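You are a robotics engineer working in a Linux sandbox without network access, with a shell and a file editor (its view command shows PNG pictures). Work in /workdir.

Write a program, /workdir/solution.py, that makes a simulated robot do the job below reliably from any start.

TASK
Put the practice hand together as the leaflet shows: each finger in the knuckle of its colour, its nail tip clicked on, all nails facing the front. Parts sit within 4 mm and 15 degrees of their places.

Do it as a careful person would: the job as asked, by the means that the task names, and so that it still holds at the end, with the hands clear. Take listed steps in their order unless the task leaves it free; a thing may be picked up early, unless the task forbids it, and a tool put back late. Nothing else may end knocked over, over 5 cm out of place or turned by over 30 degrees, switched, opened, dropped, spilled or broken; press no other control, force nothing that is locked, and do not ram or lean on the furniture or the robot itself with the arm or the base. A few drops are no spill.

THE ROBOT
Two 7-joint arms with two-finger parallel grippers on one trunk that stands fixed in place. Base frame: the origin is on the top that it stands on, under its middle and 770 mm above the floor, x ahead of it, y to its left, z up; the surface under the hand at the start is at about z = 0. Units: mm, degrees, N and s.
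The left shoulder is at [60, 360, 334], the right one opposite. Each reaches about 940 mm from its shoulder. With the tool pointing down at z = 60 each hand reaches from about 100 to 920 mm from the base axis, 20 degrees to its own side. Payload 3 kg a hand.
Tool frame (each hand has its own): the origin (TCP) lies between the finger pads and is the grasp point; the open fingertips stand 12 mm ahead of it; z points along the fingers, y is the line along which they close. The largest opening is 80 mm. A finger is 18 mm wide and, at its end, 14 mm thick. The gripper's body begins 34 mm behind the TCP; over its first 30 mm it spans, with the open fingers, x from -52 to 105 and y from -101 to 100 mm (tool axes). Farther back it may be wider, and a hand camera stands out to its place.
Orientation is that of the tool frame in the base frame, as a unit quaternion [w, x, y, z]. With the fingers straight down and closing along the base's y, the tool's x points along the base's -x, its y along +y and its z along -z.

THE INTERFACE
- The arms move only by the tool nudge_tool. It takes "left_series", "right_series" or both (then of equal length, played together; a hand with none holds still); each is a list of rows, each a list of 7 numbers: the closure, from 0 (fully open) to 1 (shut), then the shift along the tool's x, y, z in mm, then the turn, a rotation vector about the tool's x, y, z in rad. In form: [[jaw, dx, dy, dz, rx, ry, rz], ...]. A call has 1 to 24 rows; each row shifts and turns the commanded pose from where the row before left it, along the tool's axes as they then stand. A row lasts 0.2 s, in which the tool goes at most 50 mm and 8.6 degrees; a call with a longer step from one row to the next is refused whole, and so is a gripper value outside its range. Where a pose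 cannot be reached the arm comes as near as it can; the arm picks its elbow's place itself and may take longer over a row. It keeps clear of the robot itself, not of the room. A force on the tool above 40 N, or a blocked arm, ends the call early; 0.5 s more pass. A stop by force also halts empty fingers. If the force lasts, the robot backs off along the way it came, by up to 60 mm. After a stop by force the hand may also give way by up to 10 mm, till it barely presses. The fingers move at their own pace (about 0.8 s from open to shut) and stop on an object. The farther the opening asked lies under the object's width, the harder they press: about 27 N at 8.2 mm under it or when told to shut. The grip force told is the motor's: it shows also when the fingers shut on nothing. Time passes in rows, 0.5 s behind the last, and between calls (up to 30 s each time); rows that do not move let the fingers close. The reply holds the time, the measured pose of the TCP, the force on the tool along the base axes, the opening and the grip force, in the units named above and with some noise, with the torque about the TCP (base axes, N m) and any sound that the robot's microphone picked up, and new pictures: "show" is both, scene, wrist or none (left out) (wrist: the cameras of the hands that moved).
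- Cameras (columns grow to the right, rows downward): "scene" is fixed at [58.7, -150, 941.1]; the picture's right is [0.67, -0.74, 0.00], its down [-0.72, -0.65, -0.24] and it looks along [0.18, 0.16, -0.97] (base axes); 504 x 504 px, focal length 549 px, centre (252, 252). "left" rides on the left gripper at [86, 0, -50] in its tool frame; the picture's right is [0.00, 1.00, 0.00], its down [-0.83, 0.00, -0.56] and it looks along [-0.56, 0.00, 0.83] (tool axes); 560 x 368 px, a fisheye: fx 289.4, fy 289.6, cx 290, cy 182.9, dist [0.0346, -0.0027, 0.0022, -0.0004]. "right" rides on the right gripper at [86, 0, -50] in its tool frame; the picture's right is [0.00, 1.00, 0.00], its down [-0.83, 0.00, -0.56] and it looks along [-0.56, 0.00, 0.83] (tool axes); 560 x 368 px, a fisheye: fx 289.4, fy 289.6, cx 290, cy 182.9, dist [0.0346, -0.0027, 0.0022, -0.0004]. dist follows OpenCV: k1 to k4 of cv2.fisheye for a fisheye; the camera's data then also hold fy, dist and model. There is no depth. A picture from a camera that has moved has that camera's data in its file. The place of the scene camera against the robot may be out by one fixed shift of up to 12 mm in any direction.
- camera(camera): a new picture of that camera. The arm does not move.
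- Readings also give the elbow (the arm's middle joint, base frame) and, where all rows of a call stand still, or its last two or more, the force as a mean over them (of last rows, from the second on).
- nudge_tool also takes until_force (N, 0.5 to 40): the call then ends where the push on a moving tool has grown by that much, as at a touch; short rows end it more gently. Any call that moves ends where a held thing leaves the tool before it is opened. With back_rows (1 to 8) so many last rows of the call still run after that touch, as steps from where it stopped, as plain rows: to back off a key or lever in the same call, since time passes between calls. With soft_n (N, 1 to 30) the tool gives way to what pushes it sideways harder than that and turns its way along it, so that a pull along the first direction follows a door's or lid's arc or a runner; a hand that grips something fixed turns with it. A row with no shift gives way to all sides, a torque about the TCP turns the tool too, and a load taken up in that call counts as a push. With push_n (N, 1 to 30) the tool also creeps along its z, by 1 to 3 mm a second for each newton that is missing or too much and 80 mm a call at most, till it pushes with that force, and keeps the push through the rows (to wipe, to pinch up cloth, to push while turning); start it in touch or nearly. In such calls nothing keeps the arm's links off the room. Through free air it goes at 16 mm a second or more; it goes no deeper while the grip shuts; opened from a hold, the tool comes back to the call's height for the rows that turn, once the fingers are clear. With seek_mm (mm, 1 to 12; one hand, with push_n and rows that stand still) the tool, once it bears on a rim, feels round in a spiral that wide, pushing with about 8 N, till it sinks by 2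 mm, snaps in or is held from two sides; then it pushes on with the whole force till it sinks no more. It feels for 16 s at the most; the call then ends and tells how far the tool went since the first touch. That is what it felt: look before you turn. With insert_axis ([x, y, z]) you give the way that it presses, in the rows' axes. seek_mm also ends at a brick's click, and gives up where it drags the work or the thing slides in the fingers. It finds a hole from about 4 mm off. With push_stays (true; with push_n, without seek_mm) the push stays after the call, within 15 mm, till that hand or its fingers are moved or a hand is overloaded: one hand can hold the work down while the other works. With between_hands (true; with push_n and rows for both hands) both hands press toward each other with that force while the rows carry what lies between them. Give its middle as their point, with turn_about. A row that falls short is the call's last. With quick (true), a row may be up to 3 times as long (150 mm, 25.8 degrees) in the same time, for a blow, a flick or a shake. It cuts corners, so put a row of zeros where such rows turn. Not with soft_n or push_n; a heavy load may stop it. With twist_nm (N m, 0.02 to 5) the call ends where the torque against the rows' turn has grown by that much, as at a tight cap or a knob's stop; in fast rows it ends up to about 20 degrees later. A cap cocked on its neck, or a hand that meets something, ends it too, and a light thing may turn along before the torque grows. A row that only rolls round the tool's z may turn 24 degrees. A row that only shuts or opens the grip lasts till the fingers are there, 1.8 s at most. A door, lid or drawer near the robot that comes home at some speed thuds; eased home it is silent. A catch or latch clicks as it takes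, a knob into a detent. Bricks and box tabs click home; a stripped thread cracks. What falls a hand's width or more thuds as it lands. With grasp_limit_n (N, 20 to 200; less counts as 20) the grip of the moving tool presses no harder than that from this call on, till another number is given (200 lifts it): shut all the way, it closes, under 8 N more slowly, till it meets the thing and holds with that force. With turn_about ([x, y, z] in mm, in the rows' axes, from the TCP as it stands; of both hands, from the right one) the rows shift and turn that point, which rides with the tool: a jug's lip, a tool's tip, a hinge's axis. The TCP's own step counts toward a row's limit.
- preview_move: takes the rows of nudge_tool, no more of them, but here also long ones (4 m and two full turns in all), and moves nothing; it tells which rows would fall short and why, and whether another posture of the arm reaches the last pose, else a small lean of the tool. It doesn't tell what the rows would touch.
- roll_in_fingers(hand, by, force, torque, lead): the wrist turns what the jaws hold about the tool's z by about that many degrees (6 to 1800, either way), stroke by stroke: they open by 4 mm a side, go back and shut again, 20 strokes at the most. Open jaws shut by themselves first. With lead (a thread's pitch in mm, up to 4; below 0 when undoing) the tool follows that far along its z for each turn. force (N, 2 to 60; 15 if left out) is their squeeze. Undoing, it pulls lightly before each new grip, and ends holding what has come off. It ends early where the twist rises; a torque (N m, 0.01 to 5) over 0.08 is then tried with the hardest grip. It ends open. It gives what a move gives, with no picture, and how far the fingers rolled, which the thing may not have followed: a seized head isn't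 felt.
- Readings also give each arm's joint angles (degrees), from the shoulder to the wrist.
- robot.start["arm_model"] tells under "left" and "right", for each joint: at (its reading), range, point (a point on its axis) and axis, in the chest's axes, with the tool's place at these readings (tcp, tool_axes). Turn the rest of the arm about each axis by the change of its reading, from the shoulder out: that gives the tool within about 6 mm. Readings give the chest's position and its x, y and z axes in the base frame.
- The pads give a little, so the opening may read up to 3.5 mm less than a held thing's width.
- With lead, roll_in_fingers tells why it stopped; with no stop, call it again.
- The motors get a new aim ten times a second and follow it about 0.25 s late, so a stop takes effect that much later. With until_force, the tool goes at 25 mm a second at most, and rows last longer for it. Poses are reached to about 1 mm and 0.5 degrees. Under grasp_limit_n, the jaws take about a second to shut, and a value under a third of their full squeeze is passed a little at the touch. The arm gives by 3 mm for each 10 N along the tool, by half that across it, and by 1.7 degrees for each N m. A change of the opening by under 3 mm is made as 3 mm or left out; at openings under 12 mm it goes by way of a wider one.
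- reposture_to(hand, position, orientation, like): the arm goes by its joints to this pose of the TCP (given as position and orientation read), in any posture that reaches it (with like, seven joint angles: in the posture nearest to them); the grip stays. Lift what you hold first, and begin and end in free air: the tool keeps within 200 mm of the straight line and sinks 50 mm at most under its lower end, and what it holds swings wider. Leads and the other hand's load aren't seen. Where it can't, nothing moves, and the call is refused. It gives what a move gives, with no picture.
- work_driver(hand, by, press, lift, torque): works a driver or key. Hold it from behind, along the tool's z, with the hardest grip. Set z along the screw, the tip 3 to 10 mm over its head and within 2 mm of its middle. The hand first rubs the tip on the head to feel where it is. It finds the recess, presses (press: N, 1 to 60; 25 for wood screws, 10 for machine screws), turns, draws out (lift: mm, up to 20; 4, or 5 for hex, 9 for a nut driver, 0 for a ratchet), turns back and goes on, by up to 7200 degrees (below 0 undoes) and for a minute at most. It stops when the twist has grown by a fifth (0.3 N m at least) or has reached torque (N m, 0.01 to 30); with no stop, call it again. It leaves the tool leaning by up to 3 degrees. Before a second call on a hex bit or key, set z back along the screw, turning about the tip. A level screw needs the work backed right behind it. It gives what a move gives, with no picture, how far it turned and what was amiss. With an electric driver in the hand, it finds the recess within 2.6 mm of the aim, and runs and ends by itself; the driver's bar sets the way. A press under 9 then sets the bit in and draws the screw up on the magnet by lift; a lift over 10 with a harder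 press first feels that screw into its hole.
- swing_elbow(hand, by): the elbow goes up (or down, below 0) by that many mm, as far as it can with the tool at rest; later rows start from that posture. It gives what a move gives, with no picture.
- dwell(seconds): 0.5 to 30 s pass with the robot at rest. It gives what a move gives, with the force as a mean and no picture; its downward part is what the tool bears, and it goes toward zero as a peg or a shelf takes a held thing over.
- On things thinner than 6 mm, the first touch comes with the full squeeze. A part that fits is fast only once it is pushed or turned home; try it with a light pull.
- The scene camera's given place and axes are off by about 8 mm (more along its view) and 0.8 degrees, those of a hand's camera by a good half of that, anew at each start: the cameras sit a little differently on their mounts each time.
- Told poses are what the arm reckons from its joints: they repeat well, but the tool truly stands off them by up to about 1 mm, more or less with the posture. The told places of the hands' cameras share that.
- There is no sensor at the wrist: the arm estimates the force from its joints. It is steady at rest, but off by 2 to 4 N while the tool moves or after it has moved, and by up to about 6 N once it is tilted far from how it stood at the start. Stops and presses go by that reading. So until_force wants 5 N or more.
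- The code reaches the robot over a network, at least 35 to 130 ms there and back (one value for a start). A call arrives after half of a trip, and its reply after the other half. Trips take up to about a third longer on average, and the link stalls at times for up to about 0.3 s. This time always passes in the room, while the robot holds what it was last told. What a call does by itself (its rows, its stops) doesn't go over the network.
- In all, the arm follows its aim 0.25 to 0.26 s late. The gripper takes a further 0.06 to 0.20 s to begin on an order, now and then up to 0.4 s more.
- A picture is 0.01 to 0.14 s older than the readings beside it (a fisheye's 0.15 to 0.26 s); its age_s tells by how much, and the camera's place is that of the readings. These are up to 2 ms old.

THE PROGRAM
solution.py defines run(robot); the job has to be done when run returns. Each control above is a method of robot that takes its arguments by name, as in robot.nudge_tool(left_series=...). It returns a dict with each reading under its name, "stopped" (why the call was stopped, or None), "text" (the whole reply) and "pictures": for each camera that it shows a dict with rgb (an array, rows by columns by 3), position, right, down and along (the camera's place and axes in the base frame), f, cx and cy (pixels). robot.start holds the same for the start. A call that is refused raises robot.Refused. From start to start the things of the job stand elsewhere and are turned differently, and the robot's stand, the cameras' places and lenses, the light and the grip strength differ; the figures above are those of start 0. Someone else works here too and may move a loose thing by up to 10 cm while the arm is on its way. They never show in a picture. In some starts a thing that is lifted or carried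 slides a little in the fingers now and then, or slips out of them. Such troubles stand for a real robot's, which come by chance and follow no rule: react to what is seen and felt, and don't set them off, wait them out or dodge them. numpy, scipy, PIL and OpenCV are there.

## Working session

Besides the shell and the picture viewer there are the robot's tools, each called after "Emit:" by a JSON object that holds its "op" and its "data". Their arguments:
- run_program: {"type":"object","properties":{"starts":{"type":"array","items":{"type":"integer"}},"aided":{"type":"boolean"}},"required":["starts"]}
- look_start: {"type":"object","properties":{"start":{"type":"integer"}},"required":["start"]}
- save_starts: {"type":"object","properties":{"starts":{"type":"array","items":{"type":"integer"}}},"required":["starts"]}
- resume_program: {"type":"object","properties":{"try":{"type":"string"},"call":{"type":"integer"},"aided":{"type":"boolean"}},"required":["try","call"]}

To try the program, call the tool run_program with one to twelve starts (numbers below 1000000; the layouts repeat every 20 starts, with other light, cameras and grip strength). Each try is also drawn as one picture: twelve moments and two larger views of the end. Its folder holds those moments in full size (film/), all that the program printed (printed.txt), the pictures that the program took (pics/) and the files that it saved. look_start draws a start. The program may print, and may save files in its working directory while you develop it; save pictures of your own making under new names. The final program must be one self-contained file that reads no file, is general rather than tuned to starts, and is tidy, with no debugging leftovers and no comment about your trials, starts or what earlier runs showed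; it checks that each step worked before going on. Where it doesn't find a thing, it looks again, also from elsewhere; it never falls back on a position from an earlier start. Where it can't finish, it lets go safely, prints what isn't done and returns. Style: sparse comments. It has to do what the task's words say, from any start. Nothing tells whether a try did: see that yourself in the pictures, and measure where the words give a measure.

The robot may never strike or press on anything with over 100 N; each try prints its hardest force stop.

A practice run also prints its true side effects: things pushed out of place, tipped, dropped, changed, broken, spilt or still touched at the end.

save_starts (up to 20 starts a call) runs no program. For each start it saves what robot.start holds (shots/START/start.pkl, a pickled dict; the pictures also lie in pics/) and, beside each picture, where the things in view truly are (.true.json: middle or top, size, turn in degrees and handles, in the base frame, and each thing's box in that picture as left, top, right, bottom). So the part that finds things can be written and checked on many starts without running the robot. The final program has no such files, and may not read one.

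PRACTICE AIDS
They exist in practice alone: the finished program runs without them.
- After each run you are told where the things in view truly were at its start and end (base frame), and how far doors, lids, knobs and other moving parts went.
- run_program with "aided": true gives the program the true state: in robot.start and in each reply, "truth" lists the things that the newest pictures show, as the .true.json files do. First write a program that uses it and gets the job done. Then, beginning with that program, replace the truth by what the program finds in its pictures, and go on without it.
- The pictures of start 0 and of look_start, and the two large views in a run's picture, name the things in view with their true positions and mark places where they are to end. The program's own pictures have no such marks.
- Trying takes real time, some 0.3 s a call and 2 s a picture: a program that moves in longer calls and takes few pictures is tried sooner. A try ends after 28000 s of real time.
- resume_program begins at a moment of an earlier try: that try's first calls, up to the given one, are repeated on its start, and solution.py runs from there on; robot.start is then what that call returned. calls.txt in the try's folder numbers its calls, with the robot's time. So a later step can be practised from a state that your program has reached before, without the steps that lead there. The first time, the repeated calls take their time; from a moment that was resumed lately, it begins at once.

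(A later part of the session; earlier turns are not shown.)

```bash
cd /workdir && cat src/c_vision.py src/c_zsearch.py
```

```text
# Pictures, and fitting shapes to their edges.

OPPONENT = np.array([[0.5, 0.5, 0.5], [1.8, -1.8, 0], [0.8, 0.8, -1.6]], np.float32)
Outline = namedtuple("Outline", "pixels normals points")

# Colours as pinkness, warmth and lightness against the table's wood: label, mean, spread.
TONES = [
    (WOOD, (0.03, 0.09, -0.25), (0.05, 0.09, 0.22)), (WOOD, (-0.02, 0, 0), (0.04, 0.08, 0.12)),
    (WOOD, (0.08, -0.05, -0.05), (0.035, 0.08, 0.16)),
    (WOOD, (0.06, -0.22, 0.12), (0.04, 0.1, 0.13)), (SKIN, (0.21, -0.14, -0.44), (0.05, 0.12, 0.28)),
    (SKIN, (0.17, -0.22, -0.08), (0.04, 0.07, 0.15)), (SKIN, (0.15, -0.37, 0.22), (0.04, 0.08, 0.13)),
    (WHITE, (0.15, -0.53, 0.08), (0.04, 0.07, 0.2)), (WHITE, (0.13, -0.64, 0.44), (0.04, 0.08, 0.15)),
    (DARK, (0.2, -0.54, -1.2), (0.08, 0.22, 0.35)), (DARK, (0.17, -0.77, -0.64), (0.05, 0.1, 0.18)),
    (RED, (1.4, 0.85, -1.2), (0.45, 0.3, 0.4)), (RED, (0.6, 0.2, -0.65), (0.2, 0.24, 0.45)),
    (YELLOW, (-1.1, 1, -0.6), (0.3, 0.3, 0.3)), (YELLOW, (-0.4, 0.2, -0.35), (0.2, 0.24, 0.35)),
    (GREEN, (-1, -0.4, -1), (0.5, 0.25, 0.35)), (GREEN, (-0.3, -0.35, -0.5), (0.2, 0.15, 0.4)),
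    (BLUE, (0.85, -1.6, -1.1), (0.22, 0.45, 0.35)), (BLUE, (0.52, -0.85, -0.6), (0.14, 0.2, 0.45)),
    (PURPLE, (1.6, -0.8, -1), (0.5, 0.18, 0.35)), (PURPLE, (0.75, -0.52, -0.6), (0.22, 0.14, 0.45)),
]
TONE_LOW, TONE_STEP, TONE_CELLS = np.array([-1.2, -1.8, -1.8]), np.array([0.02, 0.04, 0.1]), (140, 72, 26)


@functools.lru_cache(None)
def chances():
    """For each label, how likely a pixel in each cell of colour belongs to it."""
    cells = (TONE_LOW + TONE_STEP * np.indices(TONE_CELLS).reshape(3, -1).T).astype(np.float32)
    table = np.zeros((OTHER + 1, len(cells)), np.float32)
    for label, mean, spread in TONES:
        table[label] += (1 + (((cells - mean) / spread) ** 2).sum(1) / 8) ** -5.5 / np.prod(spread)
    table /= table.sum(0)
    table[OTHER] = 1 - table[WOOD]
    table[SKIN] += 0.7 * table[WHITE]
    return table


def picture_axes(picture):
    return Rotation.from_matrix(np.array([picture["right"], picture["down"], picture["along"]]).T).as_matrix()


class Camera:
    """A wrist camera; its pose is its place on the gripper."""

    def __init__(self, picture, tool):
        self.pose = self.told = tool.inv @ Pose(picture["position"], picture_axes(picture))
        self.size = np.array(picture["rgb"].shape[1::-1])
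        self.focal = np.array([picture["f"], picture["fy"]], np.float32)
        self.centre = np.array([picture["cx"], picture["cy"]], np.float32)
        self.lens = np.array([*picture["dist"][::-1], 1], np.float32)
        self.wood = []

    def bent(self, angle):
        return angle * np.polyval(self.lens, angle * angle)

    def pixels(self, x, y, z):
        r = np.sqrt(x * x + y * y) + 1e-6
        scale = self.bent(np.minimum(np.arctan2(r, z), 1.6)) / r
        return x * scale * self.focal[0] + self.centre[0], y * scale * self.focal[1] + self.centre[1]

    def cells(self, rgb):
        """The colour cell of each pixel."""
        r, g, b = np.log(cv2.GaussianBlur(rgb.astype(np.float32), (0, 0), 0.6) + 12).transpose(2, 0, 1)
        tones = np.stack([r + b - 2 * g, r - b, (r + g + b) / 3], -1)
        some = tones[::4, ::4].reshape(-1, 3)
        wood = some[(some[:, 1] > 0.35) & (some[:, 0] < 0)]
        usual = np.median(wood if len(wood) > len(some) / 10 else some, axis=0)
        if len(wood) > len(some) / 4:
            self.wood.append(usual[:2].copy())
        if self.wood:
            usual[:2] = np.median(self.wood, axis=0)
        index = np.rint((tones - usual - TONE_LOW) / TONE_STEP).astype(int)
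        return np.ravel_multi_index(index.transpose(2, 0, 1), TONE_CELLS, mode="clip").astype(np.int32)

    def rays(self, pixels):
        flat, angles = (pixels - self.centre) / self.focal, np.linspace(0, 1.6, 400)
        r = np.linalg.norm(flat, axis=1) + 1e-9
        angle = np.interp(r, self.bent(angles), angles)
        return np.c_[flat * (np.sin(angle) / r)[:, None], np.cos(angle)]


class View:
    """A picture; its pose is that of the tool which took it."""

    def __init__(self, picture, arm):
        self.camera, self.rgb = arm.camera, picture["rgb"]
        self.cells = self.camera.cells(self.rgb)
        self.pose = self.told = Pose(arm.pose.p, picture_axes(picture) @ arm.camera.told.R.T)
        self.gripper = arm.gripper(self.pose)
        self.contrast = self.rgb.astype(np.float32) @ OPPONENT.T

    @property
    def eye(self):
        return self.pose @ self.camera.pose

    def project(self, points):
        return np.stack(self.camera.pixels(*self.eye.inv(points).T), -1)

    def rays(self, pixels):
        return self.camera.rays(pixels) @ self.eye.R.T

    def cast(self, pieces, pixels):
        """For each pixel the nearest of the placed pieces (-1 for none), the mark on it and its distance."""
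        eye, rays = self.eye.p, self.rays(pixels)
        first, mark, depth = np.full(len(rays), -1), np.zeros(len(rays), int), np.full(len(rays), 5000.0)
        for i, (piece, pose) in enumerate(pieces):
            origin, local = (eye - pose.p) @ pose.R, rays @ pose.R
            distance = piece.hit(origin, local)
            nearer = np.flatnonzero(distance < depth)
            first[nearer], depth[nearer] = i, distance[nearer]
            mark[nearer] = piece.paint(origin + local[nearer] * distance[nearer, None])
        return first, mark, depth

    def in_the_way(self, thing, others):
        """The pieces of other things that may hide some of a thing."""
        eye = self.eye.p
        axis, distance = unit(thing.centre - eye), norm(thing.centre - eye)
        found = []
        for other in [*others, self.gripper]:
            for piece in other.shape.pieces:
                offset = other.pose(piece.centre) - eye
                along = offset @ axis
                reach = piece.radius + 1.3 * thing.shape.radius * max(0, along + piece.radius) / distance
                if along - piece.radius < distance + thing.shape.radius and norm(offset - along * axis) < reach:
                    found.append((piece, other.pose))
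        return found

    def outline(self, thing, others):
        """The edges that a thing should show: their pixels, their normals and their points on the thing."""
        pieces = [(piece, thing.pose) for piece in thing.shape.pieces]
        exact = np.array([piece.exact for piece, _ in pieces])
        corners = self.project(thing.pose(np.vstack([piece.corners for piece, _ in pieces if piece.exact])))
        low, high = np.maximum(corners.min(0) - 4, 6), np.minimum(corners.max(0) + 4, self.camera.size - 6)
        if (high - low < 8).any():
            return None
        pieces += self.in_the_way(thing, others)
        exact = np.r_[exact, np.zeros(len(pieces) + 1 - len(exact), bool)]

        def regions(pixels):
            first, mark, depth = self.cast(pieces, pixels)
            return np.where(exact[first], 1 + 4 * first + mark, 0), depth - 1.5 * ~exact[first]

        step = np.clip(np.sqrt(np.prod(high - low)) / 70, 1.2, 3)
        grid = np.stack(np.meshgrid(*(np.arange(a, b, step) for a, b in zip(low, high))), -1)
        region = regions(grid.reshape(-1, 2))[0].reshape(grid.shape[:2])
        across, down = region[:, 1:] != region[:, :-1], region[1:] != region[:-1]
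        a, b = np.r_[grid[:, :-1][across], grid[:-1][down]], np.r_[grid[:, 1:][across], grid[1:][down]]
        if len(a) < 10:
            return None
        region_a = np.r_[region[:, :-1][across], region[:-1][down]]
        for _ in range(4):
            middle = (a + b) / 2
            same = (regions(middle)[0] == region_a)[:, None]
            a, b = np.where(same, middle, a), np.where(same, b, middle)
        sides, depths = (found.reshape(2, -1) for found in regions(np.r_[a, b]))
        pixels = (a + b) / 2
        keys = np.c_[pixels, 100 * np.sort(sides.T)]
        spacing, near = cKDTree(keys).query(keys, 5)
        local = pixels[near] - pixels[near].mean(1, keepdims=True)
        spread, axes = np.linalg.eigh(local.transpose(0, 2, 1) @ local)
        keep = (spread[:, 0] < 0.03 * spread[:, 1]) & (spacing[:, -1] < 4 * step)
        keep &= np.choose(depths.argmin(0), sides) > 0
        points = self.eye.p + self.rays(pixels) * depths.min(0)[:, None]
        return Outline(pixels[keep], axes[keep, :, 0], thing.pose.inv(points[keep])) if keep.any() else None

    def slopes(self, pixels, normals, reach):
        """The contrast across each edge at half-pixel steps within reach."""
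        steps = np.arange(-reach - 1, reach + 1.1, 0.5)
        line = pixels[:, None] + normals[:, None] * steps[:, None]
        along = (normals[:, ::-1] * (1, -1))[:, None]
        profile = sum(cv2.remap(self.contrast, (line + k * along).astype(np.float32), None, cv2.INTER_CUBIC)
                      for k in (-1, 0, 1)) / 3
        return np.linalg.norm(profile[:, 4:] - profile[:, :-4], axis=-1)

    def edges(self, pixels, normals, reach):
        """How far along each normal the picture has its edge, and how much that edge counts."""
        slopes = self.slopes(pixels, normals, reach)
        peak = slopes[:, 1:-1].argmax(1) + 1
        before, top, after = np.take_along_axis(slopes, peak[:, None] + (-1, 0, 1), 1).T
        offset = (peak + 0.5 * (before - after) / np.minimum(before - 2 * top + after, -1e-6)) / 2 - reach
        weight = (top >= np.maximum(before, after)) * np.clip((top - 8) / 30, 0, 1)
        return np.where(weight > 0, offset, 0), weight


def leeway(shifts, degrees, axes=np.eye(3)):
    """How firmly a guessed pose holds, given how far it may be off along and about the axes."""
    spread = np.r_[np.broadcast_to(shifts, 3), np.radians(np.broadcast_to(degrees, 3))]
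    frame = np.kron(np.eye(2), axes)
    return frame @ np.diag(spread ** -2.0) @ frame.T


def refine(free, views, others, reaches):
    """Fits poses to the edges in the views, searching as many pixels far as each of the reaches says.

    `free` maps things, cameras and views to their leeway. Returns the share of the edges that were met.
    """
    things = [item for item in free if isinstance(item, Thing)]
    anchors = [getattr(item, "told", item.pose) for item in free]
    firmness = block_diag(*free.values())
    met = 0.0
    for reach in reaches:
        rows, offsets, weights = [], [], []
        for view, thing in itertools.product(views, things):
            outline = view.outline(thing, [t for t in (*things, *others) if t is not thing])
            if outline is None:
                continue
            points = thing.pose(outline.points)
            slope = np.stack([((view.project(points + 0.2 * axis) - view.project(points - 0.2 * axis))
                               * outline.normals).sum(1) / 0.4 for axis in (X, Y, Z)], 1)
            moved = {thing: (1, thing.pose), view.camera: (-1, view.eye), view: (-1, view.pose)}
            row = np.zeros((len(points), len(free), 6))
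            for i, item in enumerate(free):
                if item in moved:
                    sign, frame = moved[item]
                    row[:, i] = sign * np.c_[slope @ frame.R, np.cross(points - frame.p, slope) @ frame.R]
            offset, weight = view.edges(outline.pixels, outline.normals, reach)
            rows.append(row.reshape(len(points), -1)), offsets.append(offset), weights.append(weight)
        if not rows:
            return 0.0
        rows, offsets, weights = map(np.concatenate, (rows, offsets, weights))
        pull = firmness @ np.concatenate([item.pose.step_to(anchor) for item, anchor in zip(free, anchors)])
        step = np.zeros(rows.shape[1])
        for scale in np.geomspace(reach, max(reach / 5, 0.6), 6):
            weighted = rows.T * (weights / 4 / (1 + ((offsets - rows @ step) / scale) ** 2) ** 2)
            step = np.linalg.solve(weighted @ rows + firmness, weighted @ offsets + pull)
        for item, change in zip(free, step.reshape(-1, 6)):
            item.pose = item.pose.nudged(change)
        met = np.mean((weights > 0) & (np.abs(offsets - rows @ step) < 0.9))
    return met


def refine_best(guesses, free, views, others, reaches):
    """Refines from each guess, a dict of poses, and keeps the result that meets most edges."""
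    before, results = {item: item.pose for item in free}, []
    for guess in guesses:
        for item, pose in {**before, **guess}.items():
            item.pose = pose
        results.append((refine(free, views, others, reaches), {item: item.pose for item in free}))
    met, poses = max(results, key=lambda result: result[0])
    for item, pose in poses.items():
        item.pose = pose
    return met


def read_turn(finger, spread, views, others):
    """Fits a finger of unknown turn: first its body, then its keyed top peg. Tells how distinct the turn is."""
    def contrast(pose):
        outlines = [(view, view.outline(peg.at(pose), others)) for view in views]
        slopes = [view.slopes(o.pixels, o.normals, 1)[:, 2] for view, o in outlines if o]
        return np.log(8 + np.concatenate(slopes)).mean() if slopes else 0

    body, peg = finger.portion(0, 2), finger.portion(2, 3)
    for reach in (6, 3, 2):
        refine({body: spread}, views, [*others, finger.portion(2, 4).at(body.pose)], [reach])
    found = []
    for pose in sorted((body.pose @ turn(Z, a) for a in range(0, 360, 15)), key=contrast, reverse=True):
        if len(found) < 3 and all((pose.inv @ other).angle > 40 for other in found):
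            peg.pose = pose
            refine({peg: leeway((0.5, 0.5, 0.3), (0.1, 0.1, 15))}, views, others, (2, 2, 1.5, 1.5))
            found.append(peg.pose)
    best, second = sorted(found, key=contrast, reverse=True)[:2]
    finger.pose = Pose(body.pose.p, best.R)
    return contrast(best) - contrast(second)


# Searching the pictures for things, by the colours that their shapes would show.

Match = namedtuple("Match", "score shares thing")
REWARD = np.array([2, 2, 3, 2, 3, 3, 3, 3, 3, 2], np.float32)
WORK_AREA = np.stack(np.meshgrid(np.arange(90, 560, 3.0), np.arange(-480, 481, 3.0)), -1)


class Sight:
    """A view, less what known things hide in it."""

    def __init__(self, view, things):
        self.view, self.eye = view, view.eye
        grid = np.stack(np.meshgrid(*(np.arange(1.5, n, 4) for n in view.camera.size)), -1)
        pieces = [(piece, t.pose) for t in (*things, view.gripper) for piece in t.shape.pieces]
        self.depth = view.cast(pieces, grid.reshape(-1, 2))[2].reshape(grid.shape[:2]).astype(np.float32) + 2
        self.depth[[0, -1]] = self.depth[:, [0, -1]] = 0

    def read(self, x, y, z):
        """The colour cells at points in the camera's frame, and whether the points are in sight."""
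        u, v = (np.clip(w + 0.5, 0, n - 1).astype(np.int32)
                for w, n in zip(self.view.camera.pixels(x, y, z), self.view.camera.size))
        return self.view.cells[v, u], x * x + y * y + z * z < self.depth[v // 4, u // 4] ** 2


def agreement(shape, R, p, sights, count=2000):
    """For many poses: a score, and for each label the share of its area that shows that colour."""
    stride = 1 + len(shape.points) // count
    points, labels = shape.points[::stride].T.astype(np.float32), shape.labels[::stride]
    hits, areas = np.zeros((2, len(p), len(labels)), np.float32)
    for sight in sights:
        eye = np.einsum("nji,nj->ni", R, sight.eye.p - p) - shape.centre
        turned = (sight.eye.R.T @ R).astype(np.float32).transpose(1, 0, 2)
        cells, seen = sight.read(*(turned @ points + sight.eye.inv(p).T.astype(np.float32)[..., None]))
        nearness = (300 / np.linalg.norm(eye, axis=1, keepdims=True).clip(shape.radius * 3)) ** 2
        area = shape.shown[(eye @ SIDES.T).argmax(1), ::stride] * seen * nearness.astype(np.float32)
        hits, areas = hits + area * chances()[labels, cells], areas + area
    hits, areas = (stride * a @ np.eye(OTHER + 1, dtype=np.float32)[labels] for a in (hits, areas))
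    score = hits @ REWARD - areas.sum(1)
    coloured = (hits[:, RED:OTHER].sum(1) + 1) / (areas[:, RED:OTHER].sum(1) + 1)
    return score - 0.7 * areas.sum(1) * np.maximum(0, 1 - coloured / 0.25), hits / (areas + 20)


def stacked(poses):
    return np.array([pose.R for pose in poses]), np.array([pose.p for pose in poses])


def polished(thing, R, p, sights, jitter):
    """Improves each pose by trying small changes: shifts, turns about the vertical and about its own z."""
    shape, random, tries = thing.shape, np.random.default_rng(0), 24
    for scale in np.geomspace(1, 0.15, 10):
        change = random.normal(size=(len(p), tries, 5)) * jitter * scale
        change[:, 0] = 0
        change = change.reshape(-1, 5)
        centres = np.repeat(p + R @ shape.centre, tries, 0) + change[:, :3]
        R = turns(Z, np.radians(change[:, 3])) @ np.repeat(R, tries, 0) @ turns(Z, np.radians(change[:, 4]))
        p = centres - R @ shape.centre
        best = agreement(shape, R, p, sights, 400)[0].reshape(-1, tries).argmax(1) + np.arange(0, len(p), tries)
        R, p = R[best], p[best]
    return [Match(score, shares, thing.at(Pose(*pose)))
            for score, shares, *pose in zip(*agreement(shape, R, p, sights), p, R)]


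def search(thing, groups, sights, jitter, keep):
    """Polishes the best pose from each of the most promising groups of poses; best first."""
    found = []
    for R, p in groups:
        score = agreement(thing.shape, R, p, sights, 120)[0]
        found.append((score.max(), R[score.argmax()], p[score.argmax()]))
    found = sorted(found, key=lambda f: -f[0])[:keep]
    if not found:
        return []
    matches = polished(thing, np.array([f[1] for f in found]), np.array([f[2] for f in found]), sights, jitter)
    return sorted(matches, key=lambda m: -m.score)


def spots(sights, labels, height, size):
    """Places at a height where a patch of that size has these labels in all pictures; most distinct first."""
    points = np.c_[WORK_AREA.reshape(-1, 2), np.full(WORK_AREA.size // 2, height)]
    chance = chances()[labels].sum(0)
    total, count = np.zeros((2, len(points)))
    for sight in sights:
        cells, seen = sight.read(*sight.eye.inv(points).T.astype(np.float32))
        total, count = total + seen * chance[cells], count + seen
    mean = (total / (count + 0.3)).reshape(WORK_AREA.shape[:2])
    mean = cv2.GaussianBlur(mean, (0, 0), size / 12) - 0.5 * cv2.GaussianBlur(mean, (0, 0), size / 2.5)
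    peaks = (mean == cv2.dilate(mean, np.ones((size // 3 | 1,) * 2))) & (mean > 0.25)
    return points[peaks.ravel()][np.argsort(-mean[peaks])]


def around(radius):
    return [shift()] + [turn(Z, a) @ shift(radius) @ turn(Z, -a) for a in range(0, 360, 60)]


def stances(part, in_block):
    """The ways a part may stand, and lie, at the origin."""
    foot = 0 if part.is_tip or in_block else ROOT_PEG
    yaws, rolls = (range(0, 360, 30), (0, 60, 90, 120, 180, 240, 270, 300)) if part.is_tip else ([0], [0])
    standing = [spot @ shift(z=foot) @ turn(Z, yaw) for spot in around(3.5) for yaw in yaws]
    lying = [shift(z=part.radius + 0.3) @ turn(Z, heading) @ turn(Y, 90) @ turn(Z, roll) @ shift(z=-f * part.length)
             for heading in range(0, 360, 20) for roll in rolls for f in (0.3, 0.5, 0.7)]
    return stacked(standing), stacked(lying)


def assign(matches):
    """The poses of the best matches by name, at most one for a place."""
    def within(a, b):
        return a.shape.gap(a.pose.inv([b.centre]))[0] < 2

    taken = {}
    for _, _, thing in sorted(matches, key=lambda m: -m.score):
        if thing.name not in taken and not any(within(thing, t) or within(t, thing) for t in taken.values()):
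            taken[thing.name] = thing
    return {name: thing.pose for name, thing in taken.items()}


def find_bases(things, views):
    sights = [Sight(view, []) for view in views]
    R, p = stacked([spot @ turn(Z, yaw) for spot in around(14) for yaw in range(0, 360, 12)])
    groups = [(R, p + spot * (1, 1, 0)) for spot in spots(sights, [DARK, SKIN], 15, 100)[:7]]
    matches = [match for thing in things for match in search(thing, groups, sights, (6, 6, 0, 6, 0), 4)]
    return assign([match for match in matches if match.shares[DARK] > 0.55])


def find_leaflet(leaflet, views, others):
    """Tells the leaflet by the lower part of its print and the table before it."""
    sheet = [(x, y, z) for x in (-210, 210) for y, z in ((0, 0), (60, 119), (9, 0))]
    foot = Thing(leaflet.name, Shape([Piece(OTHER, sheet, leaflet.shape.pieces[0].marks),
                                      Piece(WOOD, box((-210, 210), (-40, 0), (0, 0.5)))], 15))
    groups = [stacked([shift(x, y) @ turn(Z, yaw) for x in range(340, 700, 15) for y in range(-320, 321, 25)])
              for yaw in range(-130, -49, 8)]
    matches = search(foot, groups, [Sight(view, others) for view in views], (12, 30, 0, 6, 0), 4)
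    return assign([match for match in matches if min(match.shares[[DARK, OTHER]]) > 0.4])


def find_parts(parts, views, others, bases):
    """Looks for loose parts on the table and on the bases."""
    def beyond(base, points):
        return base.shape.pieces[0].gap(base.pose.inv(points * (1, 1, 0) + 6 * Z))

    sights = [Sight(view, others) for view in views]
    places = []
    for base, height in [(None, 9), (None, 27)] + [(base, 9) for base in bases]:
        top = base.shape.pieces[0].corners[:, 2].max() if base else 0
        found = spots(sights, [SKIN, RED, YELLOW, GREEN, BLUE, PURPLE], top + height, 16)
        there = beyond(base, found) < 6 if base else np.min([beyond(b, found) for b in bases], axis=0) > -4
        places += [(np.r_[spot[:2], top], int(top > HAND_BASE)) for spot in found[there][:20]]
    matches = []
    for part in parts:
        ways = [stances(part, False), stances(part, True)]
        groups = [(R, p + spot) for spot, in_block in places for R, p in ways[in_block]]
        matches += [match for match in search(part, groups, sights, (2.5, 2.5, 0.7, 10, 15), 7)
                    if match.shares[SKIN] > 0.5 and match.shares[part.digit.colour] > 0.08
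                    and all(base.shape.gap(base.pose.inv([match.thing.centre]))[0] > 3 for base in bases)]
    global LAST; LAST = matches
    return assign(matches)
```

```bash
cd /workdir && cat src/d_arm.py src/e_room.py
```

```text
# Arms: kinematics and moves.

DOWN = turn(Y, 180)
JOINT_MARGIN = np.radians([8, 6, 8, 5, 10, 8, 10])
LINK_RADII = np.array([74, 70, 66, 66, 66, 66, 66, 64, 64, 64, 64, 62, 55, 50, 56, 58, 55, 55, 62.0])
TRUNK_LINKS = 6


class Trouble(Exception):
    """A step did not go as planned."""


class Chain:
    """The joints of one arm. Postures come in rows, many at a time."""

    def __init__(self, start, side):
        model = start["arm_model"][side]
        chest = Pose(start["chest position"], np.array(start["chest axes"]).T)
        self.zero, self.limits = np.radians(model["at"]), np.radians(model["range"])
        self.points, self.axes = chest(model["point"]), unit(model["axis"]) @ chest.R.T
        self.tool = chest @ Pose(model["tcp"], Rotation.from_matrix(np.array(model["tool_axes"]).T).as_matrix())
        self.shoulder = self.points[1]

    def forward(self, q):
        R, t = np.tile(np.eye(3), (len(q), 1, 1)), np.zeros((len(q), 3))
        points, axes = [], []
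        for i in range(7):
            points.append(R @ self.points[i] + t)
            axes.append(R @ self.axes[i])
            R = R @ turns(self.axes[i], q[:, i] - self.zero[i])
            t = points[-1] - R @ self.points[i]
        return R @ self.tool.p + t, R @ self.tool.R, np.stack(points, 1), np.stack(axes, 1)

    def pose(self, q):
        p, R, _, _ = self.forward(q[None])
        return Pose(p[0], R[0])

    def converge(self, pose, q, rounds, elbow=None):
        """Damped least squares from the postures q; tells which of them arrive."""
        q = q.copy()
        for _ in range(rounds):
            p, R, points, axes = self.forward(q)
            error = np.c_[(pose.p - p) / 300, Rotation.from_matrix(pose.R @ R.transpose(0, 2, 1)).as_rotvec()]
            J = np.concatenate([np.cross(axes, p[:, None] - points) / 300, axes], axis=2)
            arrived = np.linalg.norm(error, axis=1) < 2e-3
            if elbow is not None:
                pull = np.cross(axes, points[:, 3:4] - points) * (np.arange(7) < 3)[:, None]
                J, error = np.concatenate([J, pull / 2000], axis=2), np.c_[error, (elbow - points[:, 3]) / 2000]
            elif arrived.all():
                break
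            step = np.linalg.solve(J @ J.transpose(0, 2, 1) + 2e-4 * np.eye(7), J @ error[..., None])[..., 0]
            q += step / np.maximum(1, np.abs(step).max(1, keepdims=True) / 0.4)
            q[:, :6] = np.clip(q[:, :6], self.limits[:6, 0], self.limits[:6, 1])
        return q, arrived

    def slack(self, q):
        return (np.minimum(q - self.limits[:, 0], self.limits[:, 1] - q) - JOINT_MARGIN).min(-1)

    def postures(self, pose):
        """Postures that reach the pose, each with a measure of its awkwardness, best first."""
        reach = pose((0, 0, -207)) - self.shoulder
        side = unit(np.cross(Z, reach))
        up = unit(np.cross(reach, side))
        swing, twist = np.radians(list(itertools.product((0, -20, 20, -40, 40, -60, 60), (0, -100, 100)))).T
        elbow = self.shoulder + 0.4 * reach + 300 * (np.outer(np.cos(swing), up) + np.outer(np.sin(swing), side))
        q = np.tile([np.arctan2(reach[1], reach[0]) * self.axes[0, 2], -0.3, 0, 2.1, 0, 1.1, 0], (len(swing), 1))
        q[:, 4] = twist
        q, arrived = self.converge(pose, self.converge(pose, q, 22, elbow)[0], 8)
        middle = self.limits[6].mean()
        q[:, 6] = (q[:, 6] - middle + np.pi) % (2 * np.pi) - np.pi + middle
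        cost = np.abs(swing) + 0.3 * np.abs(q[:, 2]) + 0.3 * np.abs(q[:, 4]) + 4 * np.maximum(0, 0.2 - self.slack(q))
        found = []
        for i in np.argsort(cost):
            if arrived[i] and self.slack(q[i]) > 0 and all(np.abs(q[i] - other).max() > 0.1 for _, other in found):
                found.append((cost[i], q[i]))
        return found

    def follow(self, q, poses):
        """The postures that straight moves through the poses lead to, or None."""
        path, least = [], min(0, self.slack(q)) - 0.02
        for pose in poses:
            q, arrived = self.converge(pose, q.reshape(1, 7), 8)
            if not arrived[0] or self.slack(q[0]) < least:
                return None
            path.append(q[0])
        return path

    def spheres(self, q):
        """The middles of spheres, with LINK_RADII, that cover the links."""
        p, R, points, axes = (a[0] for a in self.forward(q[None]))
        shoulder, upper, elbow, wrist = points[1:5]
        along = axes[4] * np.sign(axes[4] @ (wrist - elbow))
        inward = axes[5] * -np.sign(shoulder[1])
        return np.array(
            [shoulder - h * Z for h in (305, 260, 190, 110)]
            + [shoulder + s * axes[1] for s in (-58, 58)]
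            + [shoulder + f * (upper - shoulder) for f in (0.4, 0.75)]
            + [elbow + s * axes[3] for s in (-55, 55)]
            + [wrist - d * along + s * inward for d, s in ((370, 0), (270, 0), (180, 45), (90, 75), (0, 75), (0, 0))]
            + [p - d * R[:, 2] for d in (240, 190, 140)])


def between(a, b, step=25.0, degrees=8.0):
    """Poses along the straight move from a to b, ending with b."""
    d = a.step_to(b)
    n = int(np.ceil(max(1e-6, norm(d[:3]) / step, np.degrees(norm(d[3:])) / degrees)))
    return [a.nudged(d * k / n) for k in range(1, n + 1)]


class Arm:
    def __init__(self, robot, side):
        self.robot, self.side = robot, side
        self.chain = Chain(robot.start, side)
        self.read(robot.start)
        self.aim, self.jaw = self.pose, 1 - self.opening / 80
        self.camera = Camera(robot.start["pictures"][side], self.pose)
        self.load, self.hold = None, None

    def read(self, reply):
        w, x, y, z = reply[self.side + "_orientation"]
        self.pose = Pose(reply[self.side + "_position"], Rotation.from_quat([x, y, z, w]).as_matrix())
        self.q = np.radians(reply[self.side + "_joint angles"])
        self.opening = reply[self.side + "_opening"]
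        self.force = np.array(reply[self.side + "_force"])
        self.stopped, self.text = reply["stopped"], reply["text"]

    @property
    def overhang(self):
        return self.hold(self.load.shape.corners)[:, 2].max() if self.load else 0

    def gripper(self, pose=None, opening=None):
        return Thing("gripper", gripper_shape(round(self.opening if opening is None else opening)), pose or self.pose)

    def play(self, rows, **options):
        rows = [[float(np.clip(self.jaw, 0, 1)), *map(float, row)] for row in rows]
        self.read(self.robot.nudge_tool(**{self.side + "_series": rows}, **options))

    def line(self, goal, step=45.0, settle=1, **options):
        """Moves straight to the goal; tells whether it got there without a stop."""
        poses = [self.aim] + between(self.aim, goal, step) + [goal] * settle
        for i in range(0, len(poses) - 1, 24):
            leg = poses[i:i + 25]
            self.play([a.step_to(b) for a, b in zip(leg, leg[1:])], **options)
            if "lies on the row's line" in self.text:
                way = unit(goal.p - leg[0].p)
                self.aim = Pose(leg[0].p + way * (way @ (self.pose.p - leg[0].p)), goal.R)
                return False
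            if self.stopped or "out of reach" in self.text:
                self.aim = self.pose
                return False
            self.aim = leg[-1]
        return True

    def go(self, goal, step=45.0, **options):
        if not self.line(goal, step, **options):
            raise Trouble(f"the {self.side} arm was stopped: {self.stopped or 'out of reach'}")

    def swing(self, q, goal):
        x, y, z, w = Rotation.from_matrix(goal.R).as_quat().tolist()
        try:
            self.read(self.robot.reposture_to(hand=self.side, position=goal.p.tolist(), orientation=[w, x, y, z],
                                              like=np.degrees(q).tolist()))
        except self.robot.Refused as refusal:
            raise Trouble(f"the {self.side} arm cannot swing there: {refusal}")
        self.aim = self.pose if self.stopped else goal
        if self.stopped:
            raise Trouble(f"the {self.side} arm was stopped: {self.stopped}")

    def jaws(self, opening):
        self.jaw = 1 - opening / 80
        self.play(np.zeros((2, 6)))

    def look(self):
        return View(self.robot.camera(camera=self.side)["pictures"][self.side], self)



# The room: what stands where, and safe ways through it.

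Route = namedtuple("Route", "cost arm q poses last_q")
REST = np.radians([30, -28, -50, 106, 0, 85, -30])
LINK_ROOM, TOOL_ROOM = 25, 10


def backed(pose, distance):
    return pose @ shift(z=-distance)


class Room:
    def __init__(self, robot):
        self.arms = [Arm(robot, "left"), Arm(robot, "right")]
        self.hand = Thing("practice hand", hand_shape())
        self.block = Thing("finger block", plate_shape(20))
        self.board = Thing("nail tip board", plate_shape(12))
        self.leaflet = Thing("leaflet", leaflet_shape())
        self.bases = [self.hand, self.block, self.board]
        self.fingers = [Part(digit, False) for digit in DIGITS]
        self.tips = [Part(digit, True) for digit in DIGITS]
        self.parts = self.fingers + self.tips
        self.unseen = Thing("unseen", Shape([Piece(OTHER, box((190, 800), (-170, 170), (0, 265))),
                                             Piece(OTHER, box((420, 800), (-420, 420), (0, 265)))], 40), Pose())
        self.posts = np.array([(5, 0, 50, 70), (40, 0, 120, 35)] + [(12 - 0.18 * z, 0, z, 25) for z in range(130, 900, 30)])

    def other(self, arm):
        return self.arms[arm is self.arms[0]]

    def things(self, *but):
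        """All that is known to stand in the room."""
        but += tuple(arm.load for arm in self.arms)
        return [t for t in (*self.bases, self.leaflet, *self.parts) if t.pose is not None and t not in but]

    def obstacles(self, *but):
        return self.things(*but) + [self.unseen] * (self.hand.pose is None or self.leaflet.pose is None)

    def tools(self, arm, pose):
        """The gripper and its load, at a pose."""
        return [arm.gripper(pose)] + ([arm.load.at(pose @ arm.hold)] if arm.load else [])

    def room_gap(self, tools, things, limit=40.0):
        """The free distance from grippers and parts to the table and the things."""
        for tool in tools:
            limit = min(limit, tool.pose(tool.shape.corners)[:, 2].min())
            for thing in things:
                limit = thing.gap(tool, limit) if limit > 0 else limit
        return limit

    def arm_gap(self, arm, q, other_q):
        """How much more room than it needs an arm in a posture has to the robot itself and the large things."""
        other = self.other(arm)
        mine, theirs = arm.chain.spheres(q), other.chain.spheres(other_q)
        moving, radii = mine[TRUNK_LINKS:], LINK_RADII[TRUNK_LINKS:]
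        balls = np.vstack([np.c_[theirs, LINK_RADII], self.posts])
        gaps = [(np.linalg.norm(moving[:, None] - balls[:, :3], axis=2) - radii[:, None] - balls[:, 3]).min()
                - LINK_ROOM + TOOL_ROOM, (moving[:, 2] - radii).min()]
        balls = np.vstack([balls, np.c_[mine, LINK_RADII][:TRUNK_LINKS + 2]])
        gripper = arm.gripper(arm.chain.pose(q), 40)
        local = gripper.pose.inv(balls[:, :3])
        gaps.append((gripper.shape.tree.query(local)[0] - balls[:, 3]).min())
        for thing in [other.gripper(other.chain.pose(other_q), 40)] + self.obstacles(self.block, self.board, *self.parts):
            gaps.append((thing.shape.gap(thing.pose.inv(moving)) - radii).min())
        return min(gaps) - TOOL_ROOM

    def route(self, arm, poses, other_q=REST):
        """The best posture from which the arm can pass through the poses, given the other arm's posture."""
        way = [p for a, b in zip(poses[::-1], poses[-2::-1]) for p in between(a, b, 50, 15)]
        best = None
        for cost, q in arm.chain.postures(poses[-1])[:8]:
            if best and best.cost < cost:
                break
            gap = self.arm_gap(arm, q, other_q)
            path = arm.chain.follow(q, way) if gap > 0 else None
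            if path is not None:
                gap = min([gap] + [self.arm_gap(arm, step, other_q) for step in path[::-2]])
                cost += max(0, 1 - gap / 25)
                if gap > 0 and (not best or cost < best.cost):
                    best = Route(cost, arm, ([q] + path)[-1], poses, q)
        return best

    def raised(self, pose, below, way=Z):
        """The pose moved one way till the gripper, and what hangs below it, clear all that stands on the table."""
        tops = [t.pose(t.shape.corners)[:, 2].max() for t in self.obstacles(self.leaflet)]
        lowest = min(pose(gripper_shape(40).corners)[:, 2].min(), pose((0, 0, below))[2])
        return Pose(pose.p + way / way[2] * max(0, max(tops) + 30 - lowest), pose.R)

    def is_clear(self, arm, postures, margin, goal_checked=True):
        """Tells whether a way has the margin, or at least what its start and a checked goal have."""
        def gaps(q):
            tools = self.tools(arm, arm.chain.pose(q))
            return np.array([self.arm_gap(arm, q, other.q), self.room_gap(tools, things, margin) - margin])

        other = self.other(arm)
        things = self.obstacles() + self.tools(other, other.pose)
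        least = np.minimum(0, np.minimum(gaps(arm.q), gaps(postures[-1]) if goal_checked else 0)) - 1
        return all((gaps(q) >= least).all() for q in postures)

    def travel(self, route):
        """Brings the arm to the first pose of a route, in the route's posture."""
        arm, goal = route.arm, route.poses[0]
        path = arm.chain.follow(arm.q, between(arm.aim, goal, 20, 5))
        if path and np.abs(path[-1] - route.q).max() < 0.15 and self.is_clear(arm, path, 20):
            return arm.go(goal)
        self.rise(arm)
        for q in self.joint_path(arm, route.q):
            arm.swing(q, goal if q is route.q else arm.chain.pose(q))

    def rise(self, arm):
        """Lifts the tool over all that stands on the table, as far as the arm has room."""
        for pose in between(arm.aim, self.raised(arm.aim, arm.overhang), 30)[::-1]:
            path = arm.chain.follow(arm.q, between(arm.aim, pose))
            if norm(pose.p - arm.aim.p) > 5 and path and self.is_clear(arm, path, 10, goal_checked=False):
                return arm.go(pose, settle=0)

    def joint_path(self, arm, goal):
        def steps(a, b, size):
            return np.linspace(a, b, 2 + int(np.abs((b - a) * (1, 1, 1, 1, 0.6, 0.6, 0.4)).max() / size))[1:]

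        def higher(q, height):
            pose = arm.chain.pose(q)
            return arm.chain.converge(Pose(pose.p + height * Z, pose.R), q[None], 12)[0][0]

        middle = (arm.q + goal) / 2
        detours = ([], [higher(middle, 70)], [higher(arm.q, 70), higher(goal, 70)],
                   [higher(arm.q, 150), higher(middle, 200), higher(goal, 150)], [higher(arm.q, 100), REST],
                   [higher(arm.q, 100), REST, higher(goal, 150)])
        for detour in detours:
            legs = list(zip([arm.q] + detour, detour + [goal]))
            if self.is_clear(arm, [q for a, b in legs for q in steps(a, b, 0.05)], 20):
                return [q for a, b in legs for q in steps(a, b, 0.7)][:-1] + [goal]
        raise Trouble(f"the {arm.side} arm finds no clear way")

    def park(self, arm):
        if np.abs(arm.q - REST).max() > 0.2:
            self.travel(Route(0, arm, REST, [arm.chain.pose(REST)], REST))

    def take_over(self, route):
        """Parks the other arm and travels."""
        self.park(self.other(route.arm))
        self.travel(route)
```

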